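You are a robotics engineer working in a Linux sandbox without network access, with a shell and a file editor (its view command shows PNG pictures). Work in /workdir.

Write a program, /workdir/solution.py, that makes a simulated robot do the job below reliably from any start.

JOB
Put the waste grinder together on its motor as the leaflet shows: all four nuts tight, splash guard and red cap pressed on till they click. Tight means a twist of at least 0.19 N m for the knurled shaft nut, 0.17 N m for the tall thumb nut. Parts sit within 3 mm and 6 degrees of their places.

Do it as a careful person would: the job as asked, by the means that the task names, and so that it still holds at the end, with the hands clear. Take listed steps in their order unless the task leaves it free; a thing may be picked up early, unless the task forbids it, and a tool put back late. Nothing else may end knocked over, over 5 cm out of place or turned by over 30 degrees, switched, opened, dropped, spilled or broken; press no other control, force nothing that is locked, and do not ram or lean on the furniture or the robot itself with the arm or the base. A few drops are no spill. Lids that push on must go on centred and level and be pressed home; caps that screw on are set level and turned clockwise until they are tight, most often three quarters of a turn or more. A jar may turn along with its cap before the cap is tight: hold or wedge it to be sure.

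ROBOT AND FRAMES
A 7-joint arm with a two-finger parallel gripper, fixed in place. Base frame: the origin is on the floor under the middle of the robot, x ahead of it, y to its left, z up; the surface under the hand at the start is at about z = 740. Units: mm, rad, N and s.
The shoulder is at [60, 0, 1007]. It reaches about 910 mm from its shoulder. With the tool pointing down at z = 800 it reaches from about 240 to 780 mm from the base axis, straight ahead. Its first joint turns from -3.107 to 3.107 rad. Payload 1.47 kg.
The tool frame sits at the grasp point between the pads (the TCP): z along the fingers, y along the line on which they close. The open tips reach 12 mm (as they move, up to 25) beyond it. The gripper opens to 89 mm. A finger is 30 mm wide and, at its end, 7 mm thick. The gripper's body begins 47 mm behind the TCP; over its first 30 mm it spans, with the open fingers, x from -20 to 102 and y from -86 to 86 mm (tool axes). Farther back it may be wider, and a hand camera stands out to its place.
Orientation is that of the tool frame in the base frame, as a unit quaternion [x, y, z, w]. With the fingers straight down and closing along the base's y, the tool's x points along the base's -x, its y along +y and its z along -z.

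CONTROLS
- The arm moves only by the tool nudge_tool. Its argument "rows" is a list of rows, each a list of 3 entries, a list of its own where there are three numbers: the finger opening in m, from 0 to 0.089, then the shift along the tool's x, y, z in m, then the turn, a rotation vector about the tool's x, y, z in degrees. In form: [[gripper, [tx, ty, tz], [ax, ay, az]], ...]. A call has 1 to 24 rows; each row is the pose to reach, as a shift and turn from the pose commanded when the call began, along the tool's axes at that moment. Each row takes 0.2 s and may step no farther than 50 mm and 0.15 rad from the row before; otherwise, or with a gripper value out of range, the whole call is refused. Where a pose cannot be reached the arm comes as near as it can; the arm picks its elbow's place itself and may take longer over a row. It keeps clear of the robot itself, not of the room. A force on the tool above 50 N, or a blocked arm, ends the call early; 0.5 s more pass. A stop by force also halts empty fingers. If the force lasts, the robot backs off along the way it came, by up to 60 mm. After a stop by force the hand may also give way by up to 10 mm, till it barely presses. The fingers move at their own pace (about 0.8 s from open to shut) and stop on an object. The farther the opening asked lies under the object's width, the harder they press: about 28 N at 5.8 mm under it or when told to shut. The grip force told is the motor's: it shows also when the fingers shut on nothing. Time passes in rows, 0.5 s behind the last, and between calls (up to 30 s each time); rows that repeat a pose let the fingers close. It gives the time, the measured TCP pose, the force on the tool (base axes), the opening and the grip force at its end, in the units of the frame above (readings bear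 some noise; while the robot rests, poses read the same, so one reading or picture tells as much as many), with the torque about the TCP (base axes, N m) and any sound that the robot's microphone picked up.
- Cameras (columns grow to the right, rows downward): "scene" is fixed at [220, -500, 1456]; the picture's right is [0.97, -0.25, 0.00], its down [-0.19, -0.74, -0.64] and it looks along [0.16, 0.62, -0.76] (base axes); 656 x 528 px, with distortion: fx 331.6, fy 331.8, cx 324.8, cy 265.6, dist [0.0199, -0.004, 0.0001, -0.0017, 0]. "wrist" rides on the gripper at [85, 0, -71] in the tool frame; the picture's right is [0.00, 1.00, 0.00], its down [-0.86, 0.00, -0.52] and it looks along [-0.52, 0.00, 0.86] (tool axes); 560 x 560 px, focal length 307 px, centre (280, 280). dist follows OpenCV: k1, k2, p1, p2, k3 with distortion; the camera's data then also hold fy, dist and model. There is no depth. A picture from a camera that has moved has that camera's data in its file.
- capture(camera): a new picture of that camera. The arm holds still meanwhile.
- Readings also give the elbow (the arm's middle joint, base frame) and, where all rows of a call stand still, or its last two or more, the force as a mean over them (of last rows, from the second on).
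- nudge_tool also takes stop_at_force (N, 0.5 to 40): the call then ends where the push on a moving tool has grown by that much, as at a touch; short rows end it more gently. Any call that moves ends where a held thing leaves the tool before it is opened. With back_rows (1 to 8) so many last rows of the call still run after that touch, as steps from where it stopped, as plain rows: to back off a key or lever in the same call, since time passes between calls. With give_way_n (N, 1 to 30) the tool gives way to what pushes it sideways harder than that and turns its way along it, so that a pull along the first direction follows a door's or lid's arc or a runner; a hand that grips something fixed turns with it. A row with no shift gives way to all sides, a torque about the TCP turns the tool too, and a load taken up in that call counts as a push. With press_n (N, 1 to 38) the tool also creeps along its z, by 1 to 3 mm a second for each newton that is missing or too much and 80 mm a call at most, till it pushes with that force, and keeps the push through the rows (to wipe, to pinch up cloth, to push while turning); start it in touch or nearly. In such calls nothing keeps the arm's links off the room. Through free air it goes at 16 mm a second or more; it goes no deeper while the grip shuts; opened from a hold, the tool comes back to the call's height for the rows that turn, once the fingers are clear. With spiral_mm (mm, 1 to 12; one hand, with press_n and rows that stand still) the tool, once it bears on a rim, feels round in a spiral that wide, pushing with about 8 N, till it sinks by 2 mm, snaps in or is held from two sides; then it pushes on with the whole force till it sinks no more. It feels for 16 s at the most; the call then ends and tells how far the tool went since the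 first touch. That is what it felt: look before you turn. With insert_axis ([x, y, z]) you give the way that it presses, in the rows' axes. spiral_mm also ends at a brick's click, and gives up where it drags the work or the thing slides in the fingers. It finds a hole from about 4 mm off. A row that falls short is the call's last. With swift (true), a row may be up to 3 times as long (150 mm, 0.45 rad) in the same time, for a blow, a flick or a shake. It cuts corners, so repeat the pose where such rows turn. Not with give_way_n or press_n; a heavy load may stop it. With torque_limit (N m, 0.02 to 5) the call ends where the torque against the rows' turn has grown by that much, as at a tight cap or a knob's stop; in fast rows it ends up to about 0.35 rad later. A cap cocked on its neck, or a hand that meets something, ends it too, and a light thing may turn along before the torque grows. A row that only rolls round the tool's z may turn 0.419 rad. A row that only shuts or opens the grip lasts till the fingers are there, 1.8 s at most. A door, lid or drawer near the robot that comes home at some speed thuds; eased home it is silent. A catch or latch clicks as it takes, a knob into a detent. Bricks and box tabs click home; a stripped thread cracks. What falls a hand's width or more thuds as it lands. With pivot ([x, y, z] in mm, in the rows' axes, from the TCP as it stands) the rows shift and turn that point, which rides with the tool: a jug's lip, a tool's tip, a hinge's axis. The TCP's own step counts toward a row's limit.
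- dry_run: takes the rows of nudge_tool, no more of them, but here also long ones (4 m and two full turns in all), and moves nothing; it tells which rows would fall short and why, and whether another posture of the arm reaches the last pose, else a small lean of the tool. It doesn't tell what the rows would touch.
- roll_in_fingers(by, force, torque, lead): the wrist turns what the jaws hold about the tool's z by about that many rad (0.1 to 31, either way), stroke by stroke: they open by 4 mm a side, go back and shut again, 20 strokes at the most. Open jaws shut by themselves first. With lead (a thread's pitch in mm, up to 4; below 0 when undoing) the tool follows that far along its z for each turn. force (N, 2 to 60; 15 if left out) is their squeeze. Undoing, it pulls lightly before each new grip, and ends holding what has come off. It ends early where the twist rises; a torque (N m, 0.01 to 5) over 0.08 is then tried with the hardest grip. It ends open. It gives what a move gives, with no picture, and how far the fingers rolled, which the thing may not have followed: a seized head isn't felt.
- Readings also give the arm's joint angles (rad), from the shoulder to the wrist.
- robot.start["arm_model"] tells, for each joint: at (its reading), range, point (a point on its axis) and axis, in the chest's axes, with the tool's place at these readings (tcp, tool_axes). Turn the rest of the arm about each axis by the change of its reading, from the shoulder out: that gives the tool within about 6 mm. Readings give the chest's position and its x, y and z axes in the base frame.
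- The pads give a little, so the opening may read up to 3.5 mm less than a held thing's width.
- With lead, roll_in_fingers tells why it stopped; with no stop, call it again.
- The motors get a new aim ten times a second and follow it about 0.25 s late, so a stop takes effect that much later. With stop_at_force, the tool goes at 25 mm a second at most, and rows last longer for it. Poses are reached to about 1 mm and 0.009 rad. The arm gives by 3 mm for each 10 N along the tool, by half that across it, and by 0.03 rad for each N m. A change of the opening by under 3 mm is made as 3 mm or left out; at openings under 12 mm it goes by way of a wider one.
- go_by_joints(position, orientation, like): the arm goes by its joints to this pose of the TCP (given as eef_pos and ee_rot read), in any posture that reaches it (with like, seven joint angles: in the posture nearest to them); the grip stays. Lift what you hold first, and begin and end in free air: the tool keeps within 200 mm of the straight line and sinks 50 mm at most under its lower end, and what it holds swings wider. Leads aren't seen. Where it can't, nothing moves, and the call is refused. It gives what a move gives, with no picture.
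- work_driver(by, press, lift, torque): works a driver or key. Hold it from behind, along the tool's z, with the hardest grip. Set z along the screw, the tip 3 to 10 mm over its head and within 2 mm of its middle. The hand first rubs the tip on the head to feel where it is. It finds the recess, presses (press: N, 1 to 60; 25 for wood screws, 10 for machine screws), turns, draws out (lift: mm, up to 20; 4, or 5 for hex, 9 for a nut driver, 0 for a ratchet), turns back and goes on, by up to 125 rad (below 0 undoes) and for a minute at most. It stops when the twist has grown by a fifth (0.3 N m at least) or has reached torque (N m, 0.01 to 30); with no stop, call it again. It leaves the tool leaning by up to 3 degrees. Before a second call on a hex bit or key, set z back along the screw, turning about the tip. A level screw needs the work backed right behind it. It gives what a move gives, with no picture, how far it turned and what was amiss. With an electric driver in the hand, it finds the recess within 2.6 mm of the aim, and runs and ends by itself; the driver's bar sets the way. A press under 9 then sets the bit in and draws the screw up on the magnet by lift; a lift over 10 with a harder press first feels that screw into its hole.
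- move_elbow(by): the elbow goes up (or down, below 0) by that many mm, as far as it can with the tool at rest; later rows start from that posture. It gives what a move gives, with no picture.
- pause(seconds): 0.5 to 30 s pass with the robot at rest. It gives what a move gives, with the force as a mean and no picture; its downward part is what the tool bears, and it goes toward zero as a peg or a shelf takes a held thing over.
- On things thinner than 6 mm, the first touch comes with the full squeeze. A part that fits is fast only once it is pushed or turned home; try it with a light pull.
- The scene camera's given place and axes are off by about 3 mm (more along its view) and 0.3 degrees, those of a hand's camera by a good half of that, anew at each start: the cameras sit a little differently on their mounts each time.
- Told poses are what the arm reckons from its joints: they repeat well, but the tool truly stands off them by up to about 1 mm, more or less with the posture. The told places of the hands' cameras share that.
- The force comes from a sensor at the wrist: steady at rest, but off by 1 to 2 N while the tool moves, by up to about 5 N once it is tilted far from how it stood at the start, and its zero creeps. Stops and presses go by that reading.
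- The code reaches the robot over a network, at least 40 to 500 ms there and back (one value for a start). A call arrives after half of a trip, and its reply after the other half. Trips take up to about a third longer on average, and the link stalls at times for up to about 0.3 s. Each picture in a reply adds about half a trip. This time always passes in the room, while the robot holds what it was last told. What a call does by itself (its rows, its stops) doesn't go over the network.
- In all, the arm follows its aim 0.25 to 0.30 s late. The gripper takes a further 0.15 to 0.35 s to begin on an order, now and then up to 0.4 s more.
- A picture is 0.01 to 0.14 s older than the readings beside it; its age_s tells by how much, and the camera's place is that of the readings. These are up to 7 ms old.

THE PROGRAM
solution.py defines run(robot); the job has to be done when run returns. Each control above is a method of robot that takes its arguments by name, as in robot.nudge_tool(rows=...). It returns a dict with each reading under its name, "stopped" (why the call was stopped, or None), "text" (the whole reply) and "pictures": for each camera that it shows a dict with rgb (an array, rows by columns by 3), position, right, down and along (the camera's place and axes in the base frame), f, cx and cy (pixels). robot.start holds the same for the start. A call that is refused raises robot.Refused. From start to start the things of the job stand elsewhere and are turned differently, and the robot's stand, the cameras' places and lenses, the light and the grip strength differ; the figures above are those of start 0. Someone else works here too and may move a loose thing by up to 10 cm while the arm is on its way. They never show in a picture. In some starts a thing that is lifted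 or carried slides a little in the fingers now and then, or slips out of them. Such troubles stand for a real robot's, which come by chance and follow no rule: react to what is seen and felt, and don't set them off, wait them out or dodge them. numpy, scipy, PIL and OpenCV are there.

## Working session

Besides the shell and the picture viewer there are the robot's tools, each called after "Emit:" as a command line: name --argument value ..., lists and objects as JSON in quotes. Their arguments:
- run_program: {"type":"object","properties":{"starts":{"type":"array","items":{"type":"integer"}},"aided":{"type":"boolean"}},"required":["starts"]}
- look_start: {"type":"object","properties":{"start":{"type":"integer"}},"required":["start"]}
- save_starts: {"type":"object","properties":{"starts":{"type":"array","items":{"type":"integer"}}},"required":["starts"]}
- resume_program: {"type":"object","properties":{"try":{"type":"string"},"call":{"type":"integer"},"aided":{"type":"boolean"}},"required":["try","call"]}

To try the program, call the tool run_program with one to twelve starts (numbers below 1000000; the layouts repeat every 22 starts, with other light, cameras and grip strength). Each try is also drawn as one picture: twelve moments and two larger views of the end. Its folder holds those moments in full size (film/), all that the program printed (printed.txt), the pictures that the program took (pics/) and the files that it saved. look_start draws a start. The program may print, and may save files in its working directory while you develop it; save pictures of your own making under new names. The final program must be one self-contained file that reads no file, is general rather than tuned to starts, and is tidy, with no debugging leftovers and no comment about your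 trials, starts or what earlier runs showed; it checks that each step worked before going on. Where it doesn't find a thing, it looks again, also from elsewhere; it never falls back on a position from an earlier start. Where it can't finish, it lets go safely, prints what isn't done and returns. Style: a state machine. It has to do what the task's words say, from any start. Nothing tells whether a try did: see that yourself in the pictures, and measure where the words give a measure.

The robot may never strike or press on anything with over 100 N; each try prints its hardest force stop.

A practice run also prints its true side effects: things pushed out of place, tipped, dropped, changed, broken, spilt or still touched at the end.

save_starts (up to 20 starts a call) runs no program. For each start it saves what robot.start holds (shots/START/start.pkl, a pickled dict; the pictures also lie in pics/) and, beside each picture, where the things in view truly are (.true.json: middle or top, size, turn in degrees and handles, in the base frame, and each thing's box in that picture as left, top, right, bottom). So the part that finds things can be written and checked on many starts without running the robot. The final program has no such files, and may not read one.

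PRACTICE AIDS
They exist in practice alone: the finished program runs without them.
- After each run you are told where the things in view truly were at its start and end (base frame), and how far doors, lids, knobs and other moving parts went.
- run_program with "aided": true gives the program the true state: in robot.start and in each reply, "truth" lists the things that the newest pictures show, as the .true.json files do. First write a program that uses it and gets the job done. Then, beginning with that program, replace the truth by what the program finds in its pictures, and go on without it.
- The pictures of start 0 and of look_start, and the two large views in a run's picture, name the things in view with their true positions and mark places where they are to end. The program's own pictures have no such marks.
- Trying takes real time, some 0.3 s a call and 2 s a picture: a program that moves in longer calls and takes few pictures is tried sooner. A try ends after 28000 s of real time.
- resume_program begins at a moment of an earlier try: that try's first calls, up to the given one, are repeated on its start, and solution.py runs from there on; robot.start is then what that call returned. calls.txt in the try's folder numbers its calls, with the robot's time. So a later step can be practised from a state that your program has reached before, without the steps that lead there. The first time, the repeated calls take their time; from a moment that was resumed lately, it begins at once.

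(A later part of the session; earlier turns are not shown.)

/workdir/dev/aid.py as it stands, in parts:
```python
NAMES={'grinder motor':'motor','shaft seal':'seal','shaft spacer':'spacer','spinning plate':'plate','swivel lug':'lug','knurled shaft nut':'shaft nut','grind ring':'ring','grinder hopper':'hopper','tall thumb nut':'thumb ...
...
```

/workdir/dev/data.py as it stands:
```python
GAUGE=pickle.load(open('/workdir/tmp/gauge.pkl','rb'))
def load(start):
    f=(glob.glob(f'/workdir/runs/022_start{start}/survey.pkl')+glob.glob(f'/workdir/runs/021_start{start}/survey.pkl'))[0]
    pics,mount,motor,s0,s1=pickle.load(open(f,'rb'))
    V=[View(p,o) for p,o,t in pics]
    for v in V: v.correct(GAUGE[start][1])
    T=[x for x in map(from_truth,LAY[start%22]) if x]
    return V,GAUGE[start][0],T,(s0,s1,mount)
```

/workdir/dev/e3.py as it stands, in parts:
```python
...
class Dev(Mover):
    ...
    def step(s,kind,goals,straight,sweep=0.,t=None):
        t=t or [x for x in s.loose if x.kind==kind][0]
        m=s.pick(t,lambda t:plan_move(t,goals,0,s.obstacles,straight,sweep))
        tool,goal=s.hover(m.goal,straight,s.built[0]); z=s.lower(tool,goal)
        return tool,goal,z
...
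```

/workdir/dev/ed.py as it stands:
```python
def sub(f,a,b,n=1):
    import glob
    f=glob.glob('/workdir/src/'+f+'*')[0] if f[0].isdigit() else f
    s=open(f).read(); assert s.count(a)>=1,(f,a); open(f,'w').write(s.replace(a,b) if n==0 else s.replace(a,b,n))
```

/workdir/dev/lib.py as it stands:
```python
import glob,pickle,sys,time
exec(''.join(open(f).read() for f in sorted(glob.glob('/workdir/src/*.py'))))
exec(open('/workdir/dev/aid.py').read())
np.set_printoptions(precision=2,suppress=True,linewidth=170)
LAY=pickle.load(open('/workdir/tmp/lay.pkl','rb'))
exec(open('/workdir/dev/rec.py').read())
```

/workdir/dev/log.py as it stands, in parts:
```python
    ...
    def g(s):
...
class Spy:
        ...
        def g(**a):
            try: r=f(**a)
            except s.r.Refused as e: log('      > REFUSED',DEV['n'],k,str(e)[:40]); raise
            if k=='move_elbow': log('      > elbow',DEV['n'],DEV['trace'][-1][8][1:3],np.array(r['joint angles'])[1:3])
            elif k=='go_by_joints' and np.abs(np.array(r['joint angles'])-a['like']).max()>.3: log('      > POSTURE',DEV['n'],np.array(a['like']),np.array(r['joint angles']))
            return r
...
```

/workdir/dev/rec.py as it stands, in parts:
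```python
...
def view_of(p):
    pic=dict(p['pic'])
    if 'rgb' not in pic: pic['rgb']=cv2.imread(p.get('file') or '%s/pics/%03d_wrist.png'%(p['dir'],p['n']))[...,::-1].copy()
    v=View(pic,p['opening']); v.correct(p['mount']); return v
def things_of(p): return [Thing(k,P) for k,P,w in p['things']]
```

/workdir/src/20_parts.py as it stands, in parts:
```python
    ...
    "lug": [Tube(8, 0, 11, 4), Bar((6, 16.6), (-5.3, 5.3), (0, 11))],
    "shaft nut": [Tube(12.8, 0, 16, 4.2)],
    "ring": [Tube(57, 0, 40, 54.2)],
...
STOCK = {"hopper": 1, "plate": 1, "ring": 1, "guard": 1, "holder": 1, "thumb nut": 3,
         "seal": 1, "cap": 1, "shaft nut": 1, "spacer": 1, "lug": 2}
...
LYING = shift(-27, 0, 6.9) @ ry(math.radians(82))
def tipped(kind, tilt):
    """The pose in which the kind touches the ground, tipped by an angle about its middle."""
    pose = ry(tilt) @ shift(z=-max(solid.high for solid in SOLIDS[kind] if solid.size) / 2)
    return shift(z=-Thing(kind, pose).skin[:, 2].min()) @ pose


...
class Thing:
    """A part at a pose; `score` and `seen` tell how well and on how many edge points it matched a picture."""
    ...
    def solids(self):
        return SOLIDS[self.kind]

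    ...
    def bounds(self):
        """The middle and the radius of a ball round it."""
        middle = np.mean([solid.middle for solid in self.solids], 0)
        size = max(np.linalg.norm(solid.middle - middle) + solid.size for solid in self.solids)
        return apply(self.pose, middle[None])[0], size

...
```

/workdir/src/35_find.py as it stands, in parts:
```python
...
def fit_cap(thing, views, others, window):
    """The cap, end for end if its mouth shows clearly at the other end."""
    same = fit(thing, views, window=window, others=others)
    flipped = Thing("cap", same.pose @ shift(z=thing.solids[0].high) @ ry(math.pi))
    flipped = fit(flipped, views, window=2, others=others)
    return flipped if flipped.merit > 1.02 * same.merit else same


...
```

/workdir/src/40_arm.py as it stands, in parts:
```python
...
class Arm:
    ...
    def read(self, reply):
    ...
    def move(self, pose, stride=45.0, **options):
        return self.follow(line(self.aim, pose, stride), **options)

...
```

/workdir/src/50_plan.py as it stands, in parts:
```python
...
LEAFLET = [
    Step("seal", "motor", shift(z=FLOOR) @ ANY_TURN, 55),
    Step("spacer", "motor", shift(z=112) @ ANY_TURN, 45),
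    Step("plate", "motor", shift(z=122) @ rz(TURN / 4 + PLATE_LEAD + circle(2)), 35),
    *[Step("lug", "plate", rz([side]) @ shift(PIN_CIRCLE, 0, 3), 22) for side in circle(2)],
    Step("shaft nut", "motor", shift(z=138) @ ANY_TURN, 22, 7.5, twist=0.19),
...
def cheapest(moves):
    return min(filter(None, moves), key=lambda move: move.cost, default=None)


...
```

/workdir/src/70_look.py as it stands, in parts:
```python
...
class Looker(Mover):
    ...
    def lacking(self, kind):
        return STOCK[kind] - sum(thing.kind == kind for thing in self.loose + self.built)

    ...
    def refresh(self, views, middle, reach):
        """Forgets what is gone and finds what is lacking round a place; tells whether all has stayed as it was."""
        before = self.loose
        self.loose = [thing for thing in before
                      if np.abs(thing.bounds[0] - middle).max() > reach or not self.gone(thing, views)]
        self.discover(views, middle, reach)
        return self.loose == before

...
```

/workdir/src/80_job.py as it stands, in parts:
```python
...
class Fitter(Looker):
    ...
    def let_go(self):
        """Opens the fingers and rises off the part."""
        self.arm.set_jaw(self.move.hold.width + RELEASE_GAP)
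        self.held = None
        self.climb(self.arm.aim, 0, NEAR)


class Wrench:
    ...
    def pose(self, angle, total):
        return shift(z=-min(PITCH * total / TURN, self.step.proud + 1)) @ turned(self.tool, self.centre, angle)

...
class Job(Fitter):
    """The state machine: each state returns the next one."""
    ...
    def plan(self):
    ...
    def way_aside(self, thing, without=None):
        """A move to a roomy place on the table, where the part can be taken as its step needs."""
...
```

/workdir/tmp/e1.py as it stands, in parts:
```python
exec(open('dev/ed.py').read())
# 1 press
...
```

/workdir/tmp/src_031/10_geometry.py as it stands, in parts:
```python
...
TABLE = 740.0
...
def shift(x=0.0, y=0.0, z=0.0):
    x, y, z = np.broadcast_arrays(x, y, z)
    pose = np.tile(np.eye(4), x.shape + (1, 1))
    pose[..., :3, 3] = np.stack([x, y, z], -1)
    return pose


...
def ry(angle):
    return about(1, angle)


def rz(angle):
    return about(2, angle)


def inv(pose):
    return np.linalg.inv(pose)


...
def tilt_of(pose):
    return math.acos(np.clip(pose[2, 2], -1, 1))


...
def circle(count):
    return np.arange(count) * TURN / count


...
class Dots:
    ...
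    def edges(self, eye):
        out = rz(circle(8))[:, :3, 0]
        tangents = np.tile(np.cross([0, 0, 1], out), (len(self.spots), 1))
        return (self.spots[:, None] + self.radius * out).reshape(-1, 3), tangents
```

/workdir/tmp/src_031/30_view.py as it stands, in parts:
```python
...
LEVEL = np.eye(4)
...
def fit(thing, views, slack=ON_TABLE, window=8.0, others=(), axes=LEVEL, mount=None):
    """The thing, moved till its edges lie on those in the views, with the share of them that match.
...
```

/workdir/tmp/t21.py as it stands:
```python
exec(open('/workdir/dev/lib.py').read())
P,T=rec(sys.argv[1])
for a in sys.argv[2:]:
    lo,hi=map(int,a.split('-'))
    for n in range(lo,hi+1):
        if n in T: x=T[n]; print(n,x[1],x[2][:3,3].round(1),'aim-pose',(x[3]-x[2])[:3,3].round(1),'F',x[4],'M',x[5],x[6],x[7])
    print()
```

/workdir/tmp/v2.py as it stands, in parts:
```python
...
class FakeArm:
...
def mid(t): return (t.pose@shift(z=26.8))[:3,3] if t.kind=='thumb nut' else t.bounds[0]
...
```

```bash
cd /workdir; cat > tmp/e2.py <<'EOF'
exec(open('dev/ed.py').read())
sub('20','middle = np.mean([solid.middle for solid in self.solids], 0)','middle = np.mean([solid.middle for solid in self.solids if solid.size], 0)')
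EOF
python3 tmp/e2.py
cat > tmp/x2.py <<'EOF'
# offline: redo a recorded survey with the present code, and plan
A=1; exec(open('/workdir/tmp/v2.py').read())
def job_at(P,n,handled):
    p=P[n]; j=Job.__new__(Job); j.arm=FakeArm(); j.held=j.move=None; j.slant=False; j.tries=0; j.mishaps=[]; j.surveyed=True; j.strays=[]; j.handled=set(handled)
    j.loose,j.built,j.room=([Thing(k,Q.copy()) for k,Q,w in p['things'] if w==W] for W in('loose','built','room'))
    j.bench=j.room[0].pose; j.todo=list(LEAFLET)[len(j.built)-1:]
    return j
def truths(P,ns):
    T={}
    for n in ns:
        for t in P[n]['truth'] or []:
            if t['name'] in NAMES: T[(t['name'],round(t['centre'][0]/6),round(t['centre'][1]/6))]=t
    return list(T.values())
if __name__=='__main__' and len(sys.argv)>1 and ':' in sys.argv[1]:
  for arg in sys.argv[1:]:
    r,n=arg.split(':'); n=int(n); P,_=rec(r); ns=[k for k in P if k>=n and P[k]['state']=='survey'][:9]; V=[view_of(P[k]) for k in ns]
    j=job_at(P,ns[0],STOCK); old=list(j.loose); t0=time.time(); j.refresh(V,(j.bench@shift(30,-30))[:3,3],440)
    print(arg,'lack',[k for k in STOCK if j.lacking(k)],'%.0fs'%(time.time()-t0))
    for t in j.loose:
        if t not in old: print('   new',t.kind,'%.2f/%d'%(t.score,t.seen),mid(t),'tilt %.0f'%math.degrees(tilt_of(t.pose)))
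    for t in truths(P,ns):
        if 'thumb' in t['name']: print('   true',t['centre'],t.get('tilt'))
    for k in range(6):
        t0=time.time()
        try: nx=j.plan()
        except Trouble as e: print('   !!',e); break
        m=j.move
        if not m: break
        end=m.goal@inv(m.thing.pose)@m.tool
        print('   plan',m.thing.kind,mid(m.thing),'->',m.step.on,'cost %.1f w %.0f'%(m.cost,m.hold.width),'lean %.0f -> %.0f'%(math.degrees(math.asin(m.tool[2,0])),math.degrees(math.asin(end[2,0]))),'tilt %.0f'%math.degrees(tilt_of(m.goal)),'%.0fs'%(time.time()-t0))
        j.loose.remove(m.thing); part=Thing(m.thing.kind,m.goal)
        if m.thing.inverted: part.pose=shift(*mid(part)[:2],TABLE)@rz(part.heading)@LYING
        if m.step is j.todo[0]: j.built.append(part); j.todo.pop(0)
        else: j.loose.append(part)
        if j.todo[0].kind=='guard': break
EOF
python3 tmp/x2.py 031_start47:1130 031_start87:991 031_start67:834 031_start67:498
```

```text
031_start47:1130 lack [] 6s
   new thumb nut 0.69/506 [526.1   32.23 766.8 ] tilt 0
   true [465.0, 227.0, 888.0] 0
   true [526.0, 31.0, 767.0] 0
   true [575.0, 150.0, 888.0] 0
   plan thumb nut [526.1   32.23 766.8 ] -> motor cost 3.7 w 25 lean -8 -> -8 tilt 0 1s
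031_start87:991 lack [] 6s
   new thumb nut 0.73/328 [477.45   2.12 766.8 ] tilt 0
   true [515.0, 227.0, 888.0] 0
   true [478.0, 2.0, 767.0] 0
   true [625.0, 150.0, 888.0] 0
   plan thumb nut [477.45   2.12 766.8 ] -> motor cost 3.1 w 25 lean 0 -> -0 tilt 0 2s
031_start67:834 lack [] 7s
   new thumb nut 0.79/759 [606.13 238.23 766.81] tilt 180
   new thumb nut 0.67/596 [753.02 461.03 750.63] tilt 82
   true [607.0, 239.0, 767.0] 180
   true [513.0, 583.0, 888.0] 0
   true [755.0, 463.0, 751.0] 82
   plan thumb nut [606.13 238.23 766.81] -> table cost 0.4 w 14 lean 36 -> -26 tilt 118 4s
   plan thumb nut [387.74 344.54 750.63] -> holder cost 8.4 w 25 lean -8 -> 74 tilt 0 1s
   plan thumb nut [466.72 277.78 775.29] -> motor cost 3.2 w 25 lean -0 -> -0 tilt 0 2s
   plan thumb nut [753.02 461.03 750.63] -> table cost 6.2 w 54 lean 40 -> 40 tilt 82 2s
   plan thumb nut [387.71 344.6  750.65] -> holder cost 8.5 w 25 lean -8 -> 74 tilt 0 2s
   plan thumb nut [466.72 277.78 775.29] -> motor cost 3.1 w 25 lean -0 -> -0 tilt 0 3s
031_start67:498 lack [] 7s
   new thumb nut 0.77/573 [606.12 238.21 766.82] tilt 180
   true [607.0, 239.0, 767.0] 180
   true [513.0, 583.0, 888.0] 0
   true [729.0, 278.0, 751.0] 82
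   plan thumb nut [727.12 276.22 750.66] -> table cost -0.6 w 14 lean 14 -> 14 tilt 82 12s
   plan thumb nut [239.34 471.92 750.63] -> holder cost 7.8 w 25 lean 23 -> -59 tilt 0 3s
   plan thumb nut [466.72 277.78 775.29] -> motor cost 3.2 w 25 lean 0 -> -0 tilt 0 2s
   plan thumb nut [606.12 238.21 766.82] -> table cost 0.4 w 14 lean 36 -> -26 tilt 118 2s
   plan thumb nut [387.74 344.54 750.63] -> holder cost 8.4 w 25 lean -8 -> 74 tilt 0 1s
   plan thumb nut [466.72 277.78 775.29] -> motor cost 3.1 w 25 lean -0 -> -0 tilt 0 2s
```

```bash
cd /workdir; cat > dev/x3.py <<'EOF'

# ---- dev: overturn parts on purpose, then right them
class Odd(Thing):
    overturned=True
    @property
    def inverted(s): return not s.lying
_rests=rests_for; _ways=ways_to_hold
def rests_for(t):
    if not isinstance(t,Odd): return _rests(t)
    short=np.radians(t.short); return shift(z=6)@[tipped(t.kind,t.want-a) for a in short],8*short
def ways_to_hold(t,th):
    W=_ways(t,th)
    if isinstance(t,Odd): return [(replace(h,bite=b),a,c,np.radians([30,-30,38,-38,46,-46])) for h,a,c,_ in W for b in {min(7,(h.level if not t.lying else 7)-1.5)}]
    return W
MESS=[('seal',90,[0,6]),('spacer',90,[0,10]),('shaft nut',90,[0,12]),('cap',90,[0,15]),('thumb nut',180,[0,12,20])]
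import os
if int(''.join(c for c in os.getcwd().split('start')[-1] if c.isdigit()) or 0)%2: MESS.insert(4,('cap',180,[0,15,25]))
_plan=Job.plan; ST=dict(k=0,put=[],n=0)
def mess_plan(s):
    ST['n']+=1
    if ST['n']>40: return None
    while ST['k']<len(MESS):
        kind,want,short=MESS[ST['k']]; ms=[]
        for t in [t for t in s.loose if t.kind==kind]:
            o=Odd(kind,t.pose); o.want=math.radians(want); o.short=short; s.loose[s.loose.index(t)]=o
            m=s.way_aside(o); s.loose[s.loose.index(o)]=t
            if m: m.thing=t; ms.append(m)
        s.move=cheapest(ms)
        if s.move: log('MESS',kind,want,'cost %.1f tilt %.0f'%(s.move.cost,math.degrees(tilt_of(s.move.goal)))); s.tries=0; return s.approach
        log('MESS no way',kind); ST['k']+=1
    if ST['put']:
        s.loose=[t for t in s.loose if t not in ST['put']]; ST['put']=[]; return s.survey
    log('   TRUE',{x['name']:x['tilt'] for p in DEV['pics'][-9:] for x in p['truth'] or [] if x['name'] in NAMES and x.get('tilt') and x['tilt']!=82},'SEEN',[(t.kind,round(math.degrees(tilt_of(t.pose)))) for t in s.loose if t.overturned])
    s.move=cheapest(s.way_aside(t) for t in [t for t in s.loose if t.overturned][:1])
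    if s.move: m=s.move; log('RIGHT',m.thing.kind,'cost %.1f tilt %.0f'%(m.cost,math.degrees(tilt_of(m.goal))))
    return s.approach if s.move else None
Job.plan=mess_plan
_release=Job.release
def release(s):
    if ST['k']>=len(MESS): return _release(s)
    s.let_go(); kind,want,_=MESS[ST['k']]; ST['k']+=1; g=s.move.goal
    c=Thing(kind,g).bounds[0]; t=Thing(kind,shift(*c[:2],TABLE)@rz(math.atan2(g[1,2],g[0,2]))@tipped(kind,math.radians(want)))
    s.loose.append(t); ST['put'].append(t); s.move=None
    if ST['k']<len(MESS) and MESS[ST['k']][0]==kind:
        s.loose.remove(t); return s.survey
    return s.plan
Job.release=release
EOF
cat > tmp/x3.py <<'EOF'
import sys; sys.argv=sys.argv[:1]
exec(open('/workdir/tmp/x2.py').read())
def log(*a): print(*a)
DEV=dict(pics=[])
exec(open('/workdir/dev/x3.py').read())
P,_=rec('031_start66'); n=[k for k in P if P[k]['state']=='approach'][0]; j=job_at(P,n,STOCK)
MESS.insert(4,('cap',180,[0,15,25]))
j.let_go=lambda:None
while ST['k']<len(MESS):
    nx=j.plan()
    if not j.move: break
    j.loose.remove(j.move.thing); nx=j.release()
    if nx.__name__=='survey': j.loose.append(ST['put'][-1])
for t in list(j.loose):
    if t.overturned:
        t0=time.time(); m=j.way_aside(t); end=m and m.goal@inv(m.thing.pose)@m.tool
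        print(t.kind,round(math.degrees(tilt_of(t.pose))),m and ('cost %.1f'%m.cost,'lean %.0f -> %.0f'%(math.degrees(math.asin(m.tool[2,0])),math.degrees(math.asin(end[2,0]))),'tilt %.0f'%math.degrees(tilt_of(m.goal))),'%.0fs'%(time.time()-t0))
# cap never flips
for r in sorted(glob.glob('runs/031_*')):
    P,_=rec(r[5:]); ns=[k for k in P if P[k]['state']=='survey'][:9]; n=[k for k in P if P[k]['state']=='approach'][0]
    cap=[t for t in things_of(P[n]) if t.kind=='cap'][0]; o=[]
    def ratio(cap,V,others):
        same=fit(cap,V,window=3,others=others); fl=fit(Thing('cap',same.pose@shift(z=18.6)@ry(math.pi)),V,window=2,others=others); return '%.2f'%(fl.merit/max(same.merit,1e-6))
    o.append(ratio(cap,[view_of(P[k]) for k in ns],[t for t in things_of(P[n]) if t.kind!='cap']))
    for k,p in P.items():
        if p['state']=='approach' and p['target'][0]=='cap': o.append(ratio(Thing('cap',p['target'][1]),[view_of(p)],[t for t in things_of(p) if t.kind!='cap']))
    print(r[5:],*o)
EOF
python3 tmp/x3.py
```

```text
MESS seal 90 cost 0.3 tilt 84
MESS no way spacer
MESS shaft nut 90 cost 2.6 tilt 78
MESS cap 90 cost 1.1 tilt 75
MESS cap 180 cost 0.3 tilt 165
MESS thumb nut 180 cost 3.7 tilt 160
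seal 90 ('cost 0.8', 'lean 28 -> -34', 'tilt 28') 1s
shaft nut 90 ('cost 1.0', 'lean 28 -> -34', 'tilt 28') 1s
cap 180 ('cost 0.9', 'lean 36 -> -26', 'tilt 118') 1s
thumb nut 180 ('cost 1.5', 'lean 36 -> -39', 'tilt 105') 1s
031_start47 0.97
031_start61 0.99 0.95 0.94
031_start66 0.98 0.97 0.95
031_start67 0.97
031_start68 0.97 0.94 0.95
031_start71 0.97 0.96 0.92
031_start73 0.99 0.93 1.33
031_start76 0.95 0.93 0.93
031_start84 0.96 0.96 0.94
031_start85 0.96 1.01 0.97
031_start87 0.97
031_start92 0.96 1.00 0.96
```

```bash
cd /workdir; cat > tmp/e2.py <<'EOF'
exec(open('dev/ed.py').read())
sub('10','out = rz(circle(8))[:, :3, 0]','out = rz(circle(max(8, int(3 * self.radius))))[:, :3, 0]')
sub('35','''    same = fit(thing, views, window=window, others=others)
    flipped = Thing("cap", same.pose @ shift(z=thing.solids[0].high) @ ry(math.pi))
    flipped = fit(flipped, views, window=2, others=others)
    return flipped if flipped.merit > 1.02 * same.merit else same
''','''    pose = fit(thing, views, window=window, others=others).pose
    same, flipped = (fit(Thing("cap", pose @ turn), views, window=2, others=others)
                     for turn in (LEVEL, shift(z=thing.solids[0].high) @ ry(math.pi)))
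    return flipped if flipped.merit > 1.03 * same.merit else same
''')
sub('tmp/x3.py',"same=fit(cap,V,window=3,others=others);","same=fit(fit(cap,V,window=8,others=others),V,window=2,others=others);")
sub('dev/x3.py',"shift(z=6)@[tipped(t.kind,t.want-a)","shift(z=6+3*(t.kind=='spacer'))@[tipped(t.kind,t.want-a)")
EOF
python3 tmp/e2.py; python3 tmp/x3.py; ./build.sh dev/aid.py dev/log.py dev/x3.py; cat build.sh
```

```text
MESS seal 90 cost 0.3 tilt 84
MESS spacer 90 cost 2.6 tilt 80
MESS shaft nut 90 cost 2.2 tilt 78
MESS cap 90 cost 3.3 tilt 75
MESS cap 180 cost 0.3 tilt 165
MESS thumb nut 180 cost 4.1 tilt 160
seal 90 ('cost 0.7', 'lean 28 -> -34', 'tilt 28') 1s
spacer 90 ('cost 1.5', 'lean -44 -> 18', 'tilt 28') 1s
shaft nut 90 ('cost 1.8', 'lean 36 -> -26', 'tilt 28') 1s
cap 180 ('cost 1.1', 'lean 44 -> -31', 'tilt 105') 1s
thumb nut 180 ('cost 3.7', 'lean 44 -> -31', 'tilt 105') 2s
031_start47 0.93
031_start61 0.96 0.90 0.86
031_start66 0.91 0.92 0.86
031_start67 0.93
031_start68 0.92 0.84 0.85
031_start71 0.92 0.88 0.83
031_start73 0.98 0.85 0.90
031_start76 0.89 0.84 0.84
031_start84 0.90 0.93 0.85
031_start85 0.90 0.96 0.87
031_start87 0.92
031_start92 0.90 0.94 0.88
#!/bin/sh
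cd /workdir; cat src/*.py "$@" > solution.py
```

Emit:
run_program --starts '[22,25,30,31]' --aided true

```text
start 22: the program ran to its end; ended at 615 s after 332 calls; force stops 1, the hardest at 50 N; side effects: none; picture: runs/032_start22/film.png
truly, at the start (base frame, mm): shaft seal middle [294.0, 265.0, 744.0], turned -108.0 degrees; shaft spacer middle [276.0, -207.0, 745.0], turned -5.0 degrees; spinning plate middle [449.0, -269.0, 748.0], turned 83.0 degrees; swivel lug middle [370.0, 162.0, 746.0], turned 48.0 degrees; swivel lug middle [423.0, -143.0, 746.0], turned -17.0 degrees; grind ring middle [672.0, -250.0, 760.0], turned 107.0 degrees; grinder hopper middle [560.0, 254.0, 781.0], turned -87.0 degrees; knurled shaft nut middle [632.0, -73.0, 748.0], turned 90.0 degrees; tall thumb nut middle [276.0, 98.0, 750.0], turned -141.0 degrees; tall thumb nut middle [332.0, -300.0, 751.0], turned -174.0 degrees; tall thumb nut middle [363.0, 53.0, 751.0], turned 147.0 degrees; splash guard middle [395.0, 275.0, 748.0], turned 111.0 degrees; inlet cap middle [349.0, -70.0, 749.0], turned 41.0 degrees
truly, at the end (base frame, mm): shaft seal middle [490.0, -168.0, 744.0], turned -49.0 degrees; shaft spacer middle [565.0, -161.0, 745.0], turned 87.0 degrees; spinning plate middle [449.0, -269.0, 748.0], turned 83.0 degrees; swivel lug middle [370.0, 162.0, 746.0], turned 48.0 degrees; swivel lug middle [423.0, -143.0, 746.0], turned -17.0 degrees; grind ring middle [672.0, -250.0, 760.0], turned 107.0 degrees; grinder hopper middle [560.0, 254.0, 781.0], turned -87.0 degrees; knurled shaft nut middle [603.0, -105.0, 748.0], turned -176.0 degrees; tall thumb nut middle [276.0, 98.0, 750.0], turned -141.0 degrees; tall thumb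 nut middle [315.0, 206.0, 750.0], turned 84.0 degrees; tall thumb nut middle [363.0, 53.0, 751.0], turned 147.0 degrees; splash guard middle [395.0, 275.0, 748.0], turned 111.0 degrees; inlet cap middle [553.0, -236.0, 749.0], turned -134.0 degrees; grinder motor middle [507.0, 50.0, 814.0], turned -90.0 degrees; leaflet middle [776.0, 97.0, 873.0], turned -88.0 degrees

start 25: the program ran to its end; ended at 607 s after 292 calls; force stops 0; side effects: none; picture: runs/032_start25/film.png
truly, at the start (base frame, mm): shaft seal middle [310.0, 183.0, 744.0], turned -11.0 degrees; shaft spacer middle [321.0, 279.0, 745.0], turned 95.0 degrees; spinning plate middle [444.0, -57.0, 748.0], turned -91.0 degrees; swivel lug middle [369.0, 198.0, 746.0], turned 8.0 degrees; grind ring middle [608.0, -79.0, 760.0], turned -113.0 degrees; grinder hopper middle [578.0, 396.0, 781.0], turned -78.0 degrees; knurled shaft nut middle [621.0, 33.0, 748.0], turned -59.0 degrees; tall thumb nut middle [328.0, 66.0, 750.0], turned -168.0 degrees; tall thumb nut middle [342.0, -206.0, 750.0], turned 168.0 degrees; tall thumb nut middle [260.0, -203.0, 750.0], turned -99.0 degrees; splash guard middle [379.0, 403.0, 748.0], turned 39.0 degrees; inlet cap middle [363.0, 17.0, 749.0], turned 8.0 degrees; inlet elbow middle [455.0, -270.0, 755.0], turned -90.0 degrees; nut holder middle [328.0, -75.0, 751.0], turned -90.0 degrees; resin cartridge middle [573.0, -265.0, 795.0], turned -90.0 degrees; housing seal middle [333.0, -275.0, 743.0], turned -90.0 degrees
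truly, at the end (base frame, mm): shaft seal middle [310.0, 183.0, 744.0], turned -11.0 degrees; shaft spacer middle [495.0, -186.0, 745.0], turned 134.0 degrees; spinning plate middle [444.0, -57.0, 748.0], turned -91.0 degrees; swivel lug middle [290.0, 379.0, 746.0], turned -95.0 degrees; swivel lug middle [369.0, 198.0, 746.0], turned 8.0 degrees; grind ring middle [608.0, -79.0, 760.0], turned -113.0 degrees; grinder hopper middle [578.0, 396.0, 781.0], turned -78.0 degrees; knurled shaft nut middle [456.0, 342.0, 748.0], turned -76.0 degrees; tall thumb nut middle [312.0, 95.0, 750.0], turned -31.0 degrees; tall thumb nut middle [342.0, -206.0, 750.0], turned 168.0 degrees; tall thumb nut middle [260.0, -203.0, 750.0], turned -99.0 degrees; splash guard middle [379.0, 403.0, 748.0], turned 39.0 degrees; inlet cap middle [423.0, -173.0, 751.0], turned -102.0 degrees; grinder motor middle [507.0, 150.0, 814.0], turned -90.0 degrees; leaflet middle [800.0, 225.0, 873.0], turned -93.0 degrees

start 30: the program ran to its end; ended at 344 s after 176 calls; force stops 0; side effects: none; picture: runs/032_start30/film.png
truly, at the start (base frame, mm): shaft seal middle [291.0, 169.0, 744.0], turned 142.0 degrees; shaft spacer middle [463.0, 238.0, 745.0], turned -89.0 degrees; spinning plate middle [462.0, -285.0, 748.0], turned 7.0 degrees; swivel lug middle [452.0, 170.0, 746.0], turned -25.0 degrees; swivel lug middle [359.0, -97.0, 746.0], turned -51.0 degrees; grind ring middle [600.0, -196.0, 760.0], turned 178.0 degrees; grinder hopper middle [585.0, 232.0, 781.0], turned 1.0 degrees; knurled shaft nut middle [397.0, 75.0, 748.0], turned -100.0 degrees; tall thumb nut middle [300.0, -7.0, 750.0], turned 143.0 degrees; tall thumb nut middle [342.0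, -325.0, 750.0], turned 151.0 degrees; tall thumb nut middle [479.0, -176.0, 750.0], turned -177.0 degrees; splash guard middle [350.0, 272.0, 748.0], turned 179.0 degrees; inlet cap middle [327.0, 109.0, 749.0], turned -99.0 degrees; nut holder middle [328.0, -225.0, 751.0], turned -90.0 degrees; grinder motor middle [507.0, 0.0, 814.0], turned -90.0 degrees; resin cartridge middle [573.0, -415.0, 795.0], turned -90.0 degrees
truly, at the end (base frame, mm): shaft seal middle [291.0, 169.0, 744.0], turned 142.0 degrees; shaft spacer middle [397.0, -191.0, 751.0], turned -69.0 degrees; spinning plate middle [462.0, -285.0, 748.0], turned 7.0 degrees; swivel lug middle [359.0, -97.0, 746.0], turned -51.0 degrees; grind ring middle [600.0, -196.0, 760.0], turned 178.0 degrees; knurled shaft nut middle [462.0, 250.0, 753.0], turned 88.0 degrees; tall thumb nut middle [300.0, -7.0, 750.0], turned 143.0 degrees; tall thumb nut middle [342.0, -325.0, 750.0], turned 151.0 degrees; tall thumb nut middle [386.0, 143.0, 750.0], turned -62.0 degrees; splash guard middle [350.0, 272.0, 748.0], turned 179.0 degrees; inlet cap middle [570.0, -309.0, 751.0], turned -79.0 degrees; resin cartridge middle [573.0, -415.0, 795.0], turned -90.0 degrees; inlet elbow middle [455.0, -420.0, 755.0], turned -90.0 degrees; sediment cartridge middle [573.0, -489.0, 795.0], turned -90.0 degrees; carbon cartridge middle [573.0, -563.0, 795.0], turned -90.0 degrees; nut holder middle [328.0, -225.0, 751.0], turned -90.0 degrees

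start 31: the program ran to its end; ended at 369 s after 204 calls; force stops 0; side effects: none; picture: runs/032_start31/film.png
truly, at the start (base frame, mm): shaft seal middle [332.0, 345.0, 744.0], turned -143.0 degrees; shaft spacer middle [460.0, 638.0, 745.0], turned 80.0 degrees; spinning plate middle [494.0, 303.0, 748.0], turned -48.0 degrees; swivel lug middle [134.0, 443.0, 746.0], turned 27.0 degrees; swivel lug middle [257.0, 340.0, 746.0], turned -16.0 degrees; grind ring middle [664.0, 367.0, 760.0], turned -35.0 degrees; grinder hopper middle [256.0, 703.0, 781.0], turned -42.0 degrees; knurled shaft nut middle [481.0, 579.0, 748.0], turned -107.0 degrees; tall thumb nut middle [170.0, 389.0, 750.0], turned 152.0 degrees; tall thumb nut middle [542.0, 195.0, 750.0], turned 178.0 degrees; tall thumb nut middle [587.0, 459.0, 750.0], turned -166.0 degrees; splash guard middle [142.0, 586.0, 748.0], turned -68.0 degrees; inlet cap middle [230.0, 459.0, 749.0], turned -43.0 degrees
truly, at the end (base frame, mm): shaft spacer middle [43.0, 533.0, 751.0], turned 133.0 degrees; spinning plate middle [494.0, 303.0, 748.0], turned -48.0 degrees; swivel lug middle [134.0, 443.0, 746.0], turned 27.0 degrees; grind ring middle [664.0, 367.0, 760.0], turned -35.0 degrees; grinder hopper middle [256.0, 703.0, 781.0], turned -42.0 degrees; knurled shaft nut middle [385.0, 323.0, 753.0], turned -6.0 degrees; tall thumb nut middle [170.0, 389.0, 750.0], turned 152.0 degrees; tall thumb nut middle [501.0, 189.0, 767.0], turned -148.0 degrees; tall thumb nut middle [587.0, 459.0, 750.0], turned -166.0 degrees; splash guard middle [142.0, 586.0, 748.0], turned -68.0 degrees; inlet cap middle [535.0, 409.0, 751.0], turned 161.0 degrees; grinder motor middle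 [359.0, 500.0, 814.0], turned -45.0 degrees
```

```bash
cd /workdir; for s in 22 25 30 31; do echo "== $s"; grep -v "elbow\|POSTURE\|grip  \|align" runs/032_start$s/log.txt | cut -c1-190; done
```

```text
== 22
BEGIN 17:44:34
   1 find_motor 0.52 [492.9  49.9 740.   -0.   -0.    0.1] [-0.9 -0.7 -0.3 -0.2  0.3  0.2] ERR[0.7 -0.1 0.0] yaw0.1  (5s)
  17 survey   hop61 pla64 rin38 gua57 hol60 thu60 thu58 thu57 sea84 cap68 sha64 spa76 lug63 lug61 lack []  (31s)
MESS seal 90 cost 0.3 tilt 84
  35 approach 0.81/81 off 1.9 ERR[1.1 -0.1 0.5] top   
  53 seat     n1 over -2.6 dxy [-2.6 -0.3] F [0.1 0.  1.4]  
MESS spacer 90 cost 2.6 tilt 80
  56 approach 0.48/74 off 3.1 ERR[1.5 0.4 0.0] top   
  72 seat     n1 over -1.2 dxy [-1.2  0.4] F [-0.3  0.2  0.9]  
MESS shaft nut 90 cost 2.9 tilt 78
  75 approach 0.72/62 off 0.8 ERR[-0.8 -0.9 0.0] top   
      > 91 stopped in row 1: the force on the tool passed its limit at 50 N (the readings are from after the stop); 
  91 seat     n1 over -3.2 dxy [2.  2.4] F [ 0.6 -0.1  1.3]  
MESS cap 90 cost 1.1 tilt 75
  94 approach 0.46/57 off 0.1 ERR[-0.2 -1.4 0.3] top thu35  
 113 seat     n1 over -2.8 dxy [0.3 2.8] F [ 0.3 -0.1  0.6]  
MESS thumb nut 180 cost 7.5 tilt 160
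 116 approach 0.74/198 off 10.7 ERR[0.0 -1.1 -0.8] tilt82 top   
      > 132 out of reach, approached as far as the arm can: row 1
 135 seat     n1 over -4.5 dxy [2.  0.1] F [0.7 0.  1.9]  
 138 survey   hop61 pla64 rin38 gua57 hol60 thu60 thu58 lug63 lug61 sea58 cap64 sha60 spa69 thu51 lack []  (39s)
   TRUE {'shaft seal': 90, 'shaft spacer': 180, 'knurled shaft nut': 90, 'tall thumb nut': 180, 'inlet cap': 90} SEEN [('seal', 90), ('cap', 90), ('shaft nut', 90), ('thumb nut', 180)]
RIGHT seal cost 0.5 tilt 28
 176 approach 0.39/110 off 4.6 ERR[0.8 2.8 1.0] tilt90 top sea38  
 191 seat     n1 over -4.8 dxy [ 1.8 -0.2] F [ 0.5 -0.1  1.1]  
 194 survey   hop61 pla64 rin38 gua57 hol60 thu60 thu58 lug63 lug61 cap64 sha60 spa69 thu51 sea74 lack []  (8s)
   TRUE {'shaft seal': 180, 'shaft spacer': 180, 'knurled shaft nut': 90, 'tall thumb nut': 180, 'inlet cap': 90} SEEN [('cap', 90), ('shaft nut', 90), ('thumb nut', 180)]
RIGHT cap cost 1.2 tilt 15
 213 approach 0.70/79 off 0.1 ERR[-1.0 -0.6 -0.0] tilt90 top lug39 lug35  
 231 seat     n1 over -1.1 dxy [ 0.7 -0.1] F [-0.1 -0.3  1.5]  
 234 survey   hop61 pla64 rin38 gua57 hol60 thu60 thu58 lug63 lug61 sha60 spa69 thu51 sea74 cap68 lack []  (9s)
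   TRUE {'shaft seal': 180, 'shaft spacer': 180, 'knurled shaft nut': 90, 'tall thumb nut': 180} SEEN [('shaft nut', 90), ('thumb nut', 180)]
RIGHT shaft nut cost 3.4 tilt 28
 253 approach 0.70/160 off 1.3 ERR[0.3 0.0 -0.3] tilt90 top lug28 lug38 lug38  
      > 264 out of reach, approached as far as the arm can: row 1
      > 266 out of reach, approached as far as the arm can: row 1
      > 268 out of reach, approached as far as the arm can: row 1
 271 seat     n1 over -3.7 dxy [2.  0.3] F [-0.6  0.1  4.3]  
 274 survey   hop61 pla64 rin38 gua57 hol60 thu60 thu58 lug63 lug61 spa69 thu51 sea74 cap68 sha66 lack []  (8s)
   TRUE {'shaft seal': 180, 'shaft spacer': 180, 'knurled shaft nut': 180, 'tall thumb nut': 180} SEEN [('thumb nut', 180)]
RIGHT thumb nut cost 1.6 tilt 105
 293 approach 0.58/127 off 1.2 ERR[0.2 -1.5 -0.2] tilt180 top thu36  
 311 seat     n1 over -4.5 dxy [-0.4  4.4] F [0.3 0.9 3.4]  
 314 survey   hop61 pla64 rin38 gua57 hol60 thu60 thu58 lug63 lug61 spa69 sea74 cap68 sha66 thu63 lack []  (12s)
   TRUE {'shaft seal': 180, 'shaft spacer': 180, 'knurled shaft nut': 180} SEEN []
END 18:00:39 calls 333 t 615.0 cpu 127
== 25
BEGIN 17:44:33
   1 find_motor 0.59 [493.3 149.7 740.   -0.    0.    0.2] [ 1.4 -1.3  1.  -0.5 -0.3 -0.2] ERR[1.1 -0.3 0.0] yaw0.2  (5s)
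  16 survey   hop66 pla70 rin54 gua65 hol70 thu66 thu61 thu60 sea75 cap73 sha74 spa71 lug65 lug64 lack []  (30s)
MESS no way seal
MESS spacer 90 cost -0.2 tilt 80
  34 approach 0.72/74 off 2.8 ERR[1.3 -0.1 0.0] top lug28  
  50 seat     n1 over -0.8 dxy [-1.   0.2] F [-0.9 -0.9  1.4]  
MESS shaft nut 90 cost 0.7 tilt 78
  53 approach 0.78/79 off 3.0 ERR[1.1 -0.9 -0.0] top   
  72 seat     n1 over -1.0 dxy [-0.5 -0.9] F [-0.8  1.9  1.5]  
MESS cap 90 cost 1.6 tilt 75
  75 approach 0.50/57 off 0.0 ERR[0.4 0.1 0.3] top   
  94 seat     n1 over -1.7 dxy [-0.1  1.7] F [-0.5  0.9  1.4]  
  97 survey   hop66 pla70 rin54 gua65 hol70 thu66 thu61 thu60 sea75 lug65 lug64 sha100 cap63 spa80 lack []  (10s)
MESS cap 180 cost -2.2 tilt 180
 116 approach 0.87/60 off 0.1 ERR[-0.2 -0.4 0.3] tilt180 top   
      > 130 out of reach, approached as far as the arm can: row 1
 134 seat     n1 over -5.0 dxy [-0.4 -0.1] F [-0.3 -0.3  0.6]  
MESS thumb nut 180 cost 4.0 tilt 168
 137 approach 0.73/198 off 10.0 ERR[0.1 -0.8 0.9] tilt82 top   
 157 seat     n1 over -5.0 dxy [ 1.8 -0.2] F [-0.2  2.1  2.4]  
 160 survey   hop66 pla70 rin54 gua65 hol70 thu66 thu60 sea75 lug65 lug64 spa80 thu70 cap52 sha63 lack []  (15s)
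   TRUE {'shaft spacer': 180, 'knurled shaft nut': 90, 'tall thumb nut': 80, 'inlet cap': 180} SEEN [('thumb nut', 180), ('cap', 180), ('shaft nut', 90)]
RIGHT thumb nut cost 2.6 tilt 105
 180 approach 0.67/78 off 1.2 ERR[-0.6 0.4 -0.2] tilt180 top   
 196 seat     n1 over -5.4 dxy [-4.5 -2.6] F [ 1.1  0.7 -0.7]  
 199 survey   hop66 pla70 rin54 gua65 hol70 thu66 thu60 sea75 lug65 lug64 spa80 cap52 sha63 thu67 lack []  (11s)
   TRUE {'shaft spacer': 180, 'knurled shaft nut': 90, 'tall thumb nut': 80, 'inlet cap': 180} SEEN [('cap', 180), ('shaft nut', 90)]
RIGHT cap cost 1.3 tilt 105
 218 approach 0.95/33 off 0.0 ERR[0.2 -0.1 0.3] tilt180 top thu36  
 234 seat     n1 over -0.9 dxy [ 0.8 -0.5] F [ 1.3 -1.8 -0.6]  
 237 survey   hop66 pla70 rin54 gua65 hol70 thu66 thu60 sea75 lug65 lug64 spa80 sha63 thu67 cap78 lack []  (8s)
   TRUE {'shaft spacer': 180, 'knurled shaft nut': 90, 'tall thumb nut': 80, 'inlet cap': 90} SEEN [('shaft nut', 90), ('cap', 90)]
RIGHT shaft nut cost 0.6 tilt 28
 256 approach 0.64/98 off 2.8 ERR[0.8 -0.9 -0.3] tilt90 top   
 271 seat     n1 over -4.4 dxy [2.2 0.1] F [-0.1  0.6  0.3]  
 274 survey   hop66 pla70 rin54 gua65 hol70 thu66 thu60 sea75 lug65 lug64 spa80 thu67 cap78 sha75 lack []  (7s)
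   TRUE {'shaft spacer': 180, 'knurled shaft nut': 180, 'tall thumb nut': 80, 'inlet cap': 90} SEEN [('cap', 90)]
END 18:00:01 calls 293 t 606.0 cpu 101
== 30
BEGIN 17:44:33
   1 find_motor 0.66 [493.1  -0.  740.    0.   -0.    0. ] [ 0.4 -0.4  0.8 -0.5 -0.  -0. ] ERR[0.9 -0.0 0.0] yaw0.0  (5s)
  16 survey   hop75 pla76 rin67 gua70 hol73 thu77 thu75 thu64 sea88 cap66 sha72 spa84 lug73 lug70 lack []  (30s)
MESS no way seal
MESS spacer 90 cost 2.9 tilt 80
  34 approach 0.88/79 off 1.2 ERR[0.2 -1.1 0.0] top   
  50 seat     n1 over -0.9 dxy [-0.   0.9] F [ 0.  -0.3  0.5]  
MESS shaft nut 90 cost 1.8 tilt 78
  53 approach 0.75/80 off 2.0 ERR[0.2 0.4 0.0] top thu29  
  70 seat     n1 over -1.2 dxy [ 0.3 -1.4] F [-0.6 -0.1  0.8]  
MESS cap 90 cost 2.1 tilt 75
  73 approach 0.44/86 off 0.0 ERR[-0.1 -0.1 0.3] top   
  88 seat     n1 over -1.0 dxy [-1.3  0.7] F [-0.4  0.   0.9]  
MESS thumb nut 180 cost 3.2 tilt 168
  91 approach 0.78/198 off 9.2 ERR[-0.1 -1.0 2.0] tilt82 top   
      > 107 out of reach, approached as far as the arm can: row 1
 111 seat     n1 over -4.9 dxy [ 0.5 -0.5] F [-0.1 -0.3  0.2]  
 114 survey   hop75 pla76 rin67 gua70 hol73 thu75 thu64 sea88 lug73 lug70 thu69 cap75 sha76 spa52 lack []  (17s)
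   TRUE {'shaft spacer': 90, 'knurled shaft nut': 90, 'tall thumb nut': 180, 'inlet cap': 90} SEEN [('thumb nut', 180), ('cap', 90), ('shaft nut', 90), ('spacer', 90)]
RIGHT thumb nut cost 2.8 tilt 118
 134 approach 0.77/127 off 2.0 ERR[0.6 0.4 -0.2] tilt180 top   
 149 seat     n1 over -5.1 dxy [-0.4 -4.5] F [ 0.1 -0.1 -0.2]  
 152 survey   hop75 pla76 rin67 gua70 hol73 thu75 thu64 sea88 lug73 lug70 cap75 sha76 spa52 thu75 lack []  (10s)
   TRUE {'shaft spacer': 90, 'knurled shaft nut': 90, 'inlet cap': 90} SEEN [('cap', 90), ('shaft nut', 90), ('spacer', 90)]
RIGHT cap cost 2.3 tilt 28
 172 approach 0.75/125 off 0.0 ERR[0.1 -0.7 -0.1] tilt90 top  REPLAN 
   TRUE {'shaft spacer': 90, 'knurled shaft nut': 90, 'inlet cap': 90} SEEN [('cap', 90), ('shaft nut', 90), ('spacer', 90)]
END 17:53:21 calls 177 t 343.5 cpu 71
== 31
BEGIN 17:44:33
      > 1 out of reach, approached as far as the arm can: row 6 (row 6: the arm would meet the robot's body; short by 22.0 mm and 0.0 rad)
      > REFUSED 2 go_by_joints it found no way there; nothing moved
      > 3 out of reach, approached as far as the arm can: row 1
      > 5 out of reach, approached as far as the arm can: row 1
      > REFUSED 7 go_by_joints it found no way there; nothing moved
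      > 8 out of reach, approached as far as the arm can: row 1
      > 10 out of reach, approached as far as the arm can: row 1
      > REFUSED 12 go_by_joints it found no way there; nothing moved
      > 13 out of reach, approached as far as the arm can: row 1
      > 15 out of reach, approached as far as the arm can: row 1
      > 17 out of reach, approached as far as the arm can: row 1
      > REFUSED 19 go_by_joints it found no way there; nothing moved
      > 19 out of reach, approached as far as the arm can: row 12 (row 12: the arm would meet the robot's body; short by 1.0 mm and 0.07 rad)
      > 20 out of reach, approached as far as the arm can: row 1
      > 22 out of reach, approached as far as the arm can: row 1
   1 find_motor 0.50 [349.  490.  740.   -0.    0.   45.2] [ 0.7 -1.1 -2.1 -0.5 -0.1 -0.1] ERR[0.4 0.4 -0.0] yaw0.2  (5s)
  30 survey   hop62 pla67 rin40 gua57 hol59 thu57 thu57 thu55 sea80 cap62 sha57 spa62 lug62 lug60 lack []  (29s)
MESS seal 90 cost 0.1 tilt 84
  48 approach 0.83/81 off 1.8 ERR[1.2 -0.0 0.5] top thu35  
  63 seat     n1 over -2.9 dxy [-2.3  1.8] F [-0.4 -0.1  1.3]  
MESS spacer 90 cost 2.9 tilt 80
  66 approach 0.64/80 off 2.2 ERR[0.7 0.4 -0.0] top   
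  82 seat     n1 over -1.1 dxy [-0.7  0.9] F [-0.2  0.   1.5]  
MESS shaft nut 90 cost 3.1 tilt 78
  85 approach 0.71/62 off 1.8 ERR[1.5 0.1 0.0] top   
 104 seat     n1 over -2.3 dxy [-1.8  1.6] F [-0.6 -0.8  1.4]  
MESS cap 90 cost 2.2 tilt 75
 107 approach 0.39/87 off 0.7 ERR[1.0 -0.4 0.3] top cap38  
 123 seat     n1 over -0.8 dxy [0.6 0.5] F [-0.8 -0.6  1.6]  
 126 survey   hop62 pla67 rin40 gua57 hol59 thu57 thu57 thu55 lug62 lug60 sea100 spa100 sha100 cap51 lack []  (8s)
MESS no way cap
MESS thumb nut 180 cost 5.7 tilt 168
 145 approach 0.65/198 off 11.0 ERR[-0.2 0.5 0.5] tilt82 top   
 161 seat     n1 over -5.3 dxy [ 1.3 -0.2] F [-0.2  0.2  0.5]  
 164 survey   hop62 pla67 rin40 gua57 hol59 thu57 thu55 lug62 lug60 cap51 sea58 spa67 thu58 sha54 lack []  (37s)
   TRUE {'shaft seal': 90, 'shaft spacer': 90, 'knurled shaft nut': 90, 'tall thumb nut': 180, 'inlet cap': 90} SEEN [('cap', 90), ('seal', 90), ('spacer', 90), ('thumb nut', 180), ('shaft n
END 17:54:34 calls 201 t 368.8 cpu 87
```

```bash
cd /workdir; python3 tmp/t21.py 032_start22 86-93; python3 tmp/sh.py tmp/a.png 1 1 runs/032_start22/sheet.png runs/032_start25/sheet.png 2>/dev/null || echo fail; cat tmp/sh.py; sed -n 90,94p runs/032_start22/calls.txt | cut -c1-400
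```

```text
86 183.9 [ 595.9 -100.1  802.1] aim-pose [19.4 11.1  3. ] F [ 0.4 -0.1  0.6] M [-0.03  0.1   0.04] 26.0 27.8
87 186.2 [ 568.5 -112.8  804.9] aim-pose [27.4 12.7 -2.7] F [ 0.6 -0.3  0.3] M [0.01 0.11 0.05] 26.0 27.9
88 188.5 [ 535.2 -127.3  799.4] aim-pose [33.9 14.1  5.2] F [ 0.2 -0.3  0.7] M [0.01 0.09 0.02] 26.0 28.0
89 189.4 [ 534.8 -127.7  792.6] aim-pose [0.1 0.1 6.5] F [ 0.5 -0.1  0.4] M [-0.01  0.12  0.02] 26.0 27.9
90 190.3 [ 534.7 -127.6  792.5] aim-pose [ 0.2  0.  -0. ] F [ 0.5 -0.1  0.3] M [0.   0.1  0.02] 26.0 27.8
91 192.2 [ 534.6 -127.2  769.2] aim-pose [ 0.3 -0.4 23.3] F [ 0.6 -0.1  1.3] M [0.01 0.11 0.01] 26.0 28.1
92 193.5 [ 534.5 -127.2  769.2] aim-pose [0.1 0.  0. ] F [0.5 0.1 0.6] M [-0.01  0.1   0.01] 36.0 0.1
93 194.6 [ 534.6 -126.6  803.7] aim-pose [  0.   -0.6 -34.5] F [0.2 0.  0.6] M [-0.02  0.06  0.  ] 36.0 0.0

import sys,pickle,cv2,numpy as np
# usage: sh.py out scale cols files...
out,sc,cols=sys.argv[1],float(sys.argv[2]),int(sys.argv[3])
ims=[]
for f in sys.argv[4:]:
    crop=None
    if ':' in f: f,c=f.split(':'); crop=list(map(int,c.split(',')))
    if f.endswith('pkl'):
        r=pickle.load(open(f,'rb')); im=list(r['pictures'].values())[0]['rgb'][...,::-1]
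    else: im=cv2.imread(f)
    if crop: im=im[crop[1]:crop[3],crop[0]:crop[2]]
    im=cv2.resize(np.ascontiguousarray(im),None,fx=sc,fy=sc,interpolation=cv2.INTER_CUBIC if sc>1 else cv2.INTER_AREA)
    cv2.putText(im,f.split('/')[-1][:-4],(3,14),0,.5,(0,255,255),1)
    ims.append(im)
h=max(i.shape[0] for i in ims);w=max(i.shape[1] for i in ims)
ims=[cv2.copyMakeBorder(i,0,h-i.shape[0],0,w-i.shape[1],0) for i in ims]
while len(ims)%cols: ims.append(ims[0]*0)
cv2.imwrite(out,np.vstack([np.hstack(ims[i:i+cols]) for i in range(0,len(ims),cols)]))
90 190.3 s nudge_tool
91 192.2 s nudge_tool
92 193.5 s nudge_tool
93 194.6 s nudge_tool
94 196.6 s nudge_tool
```

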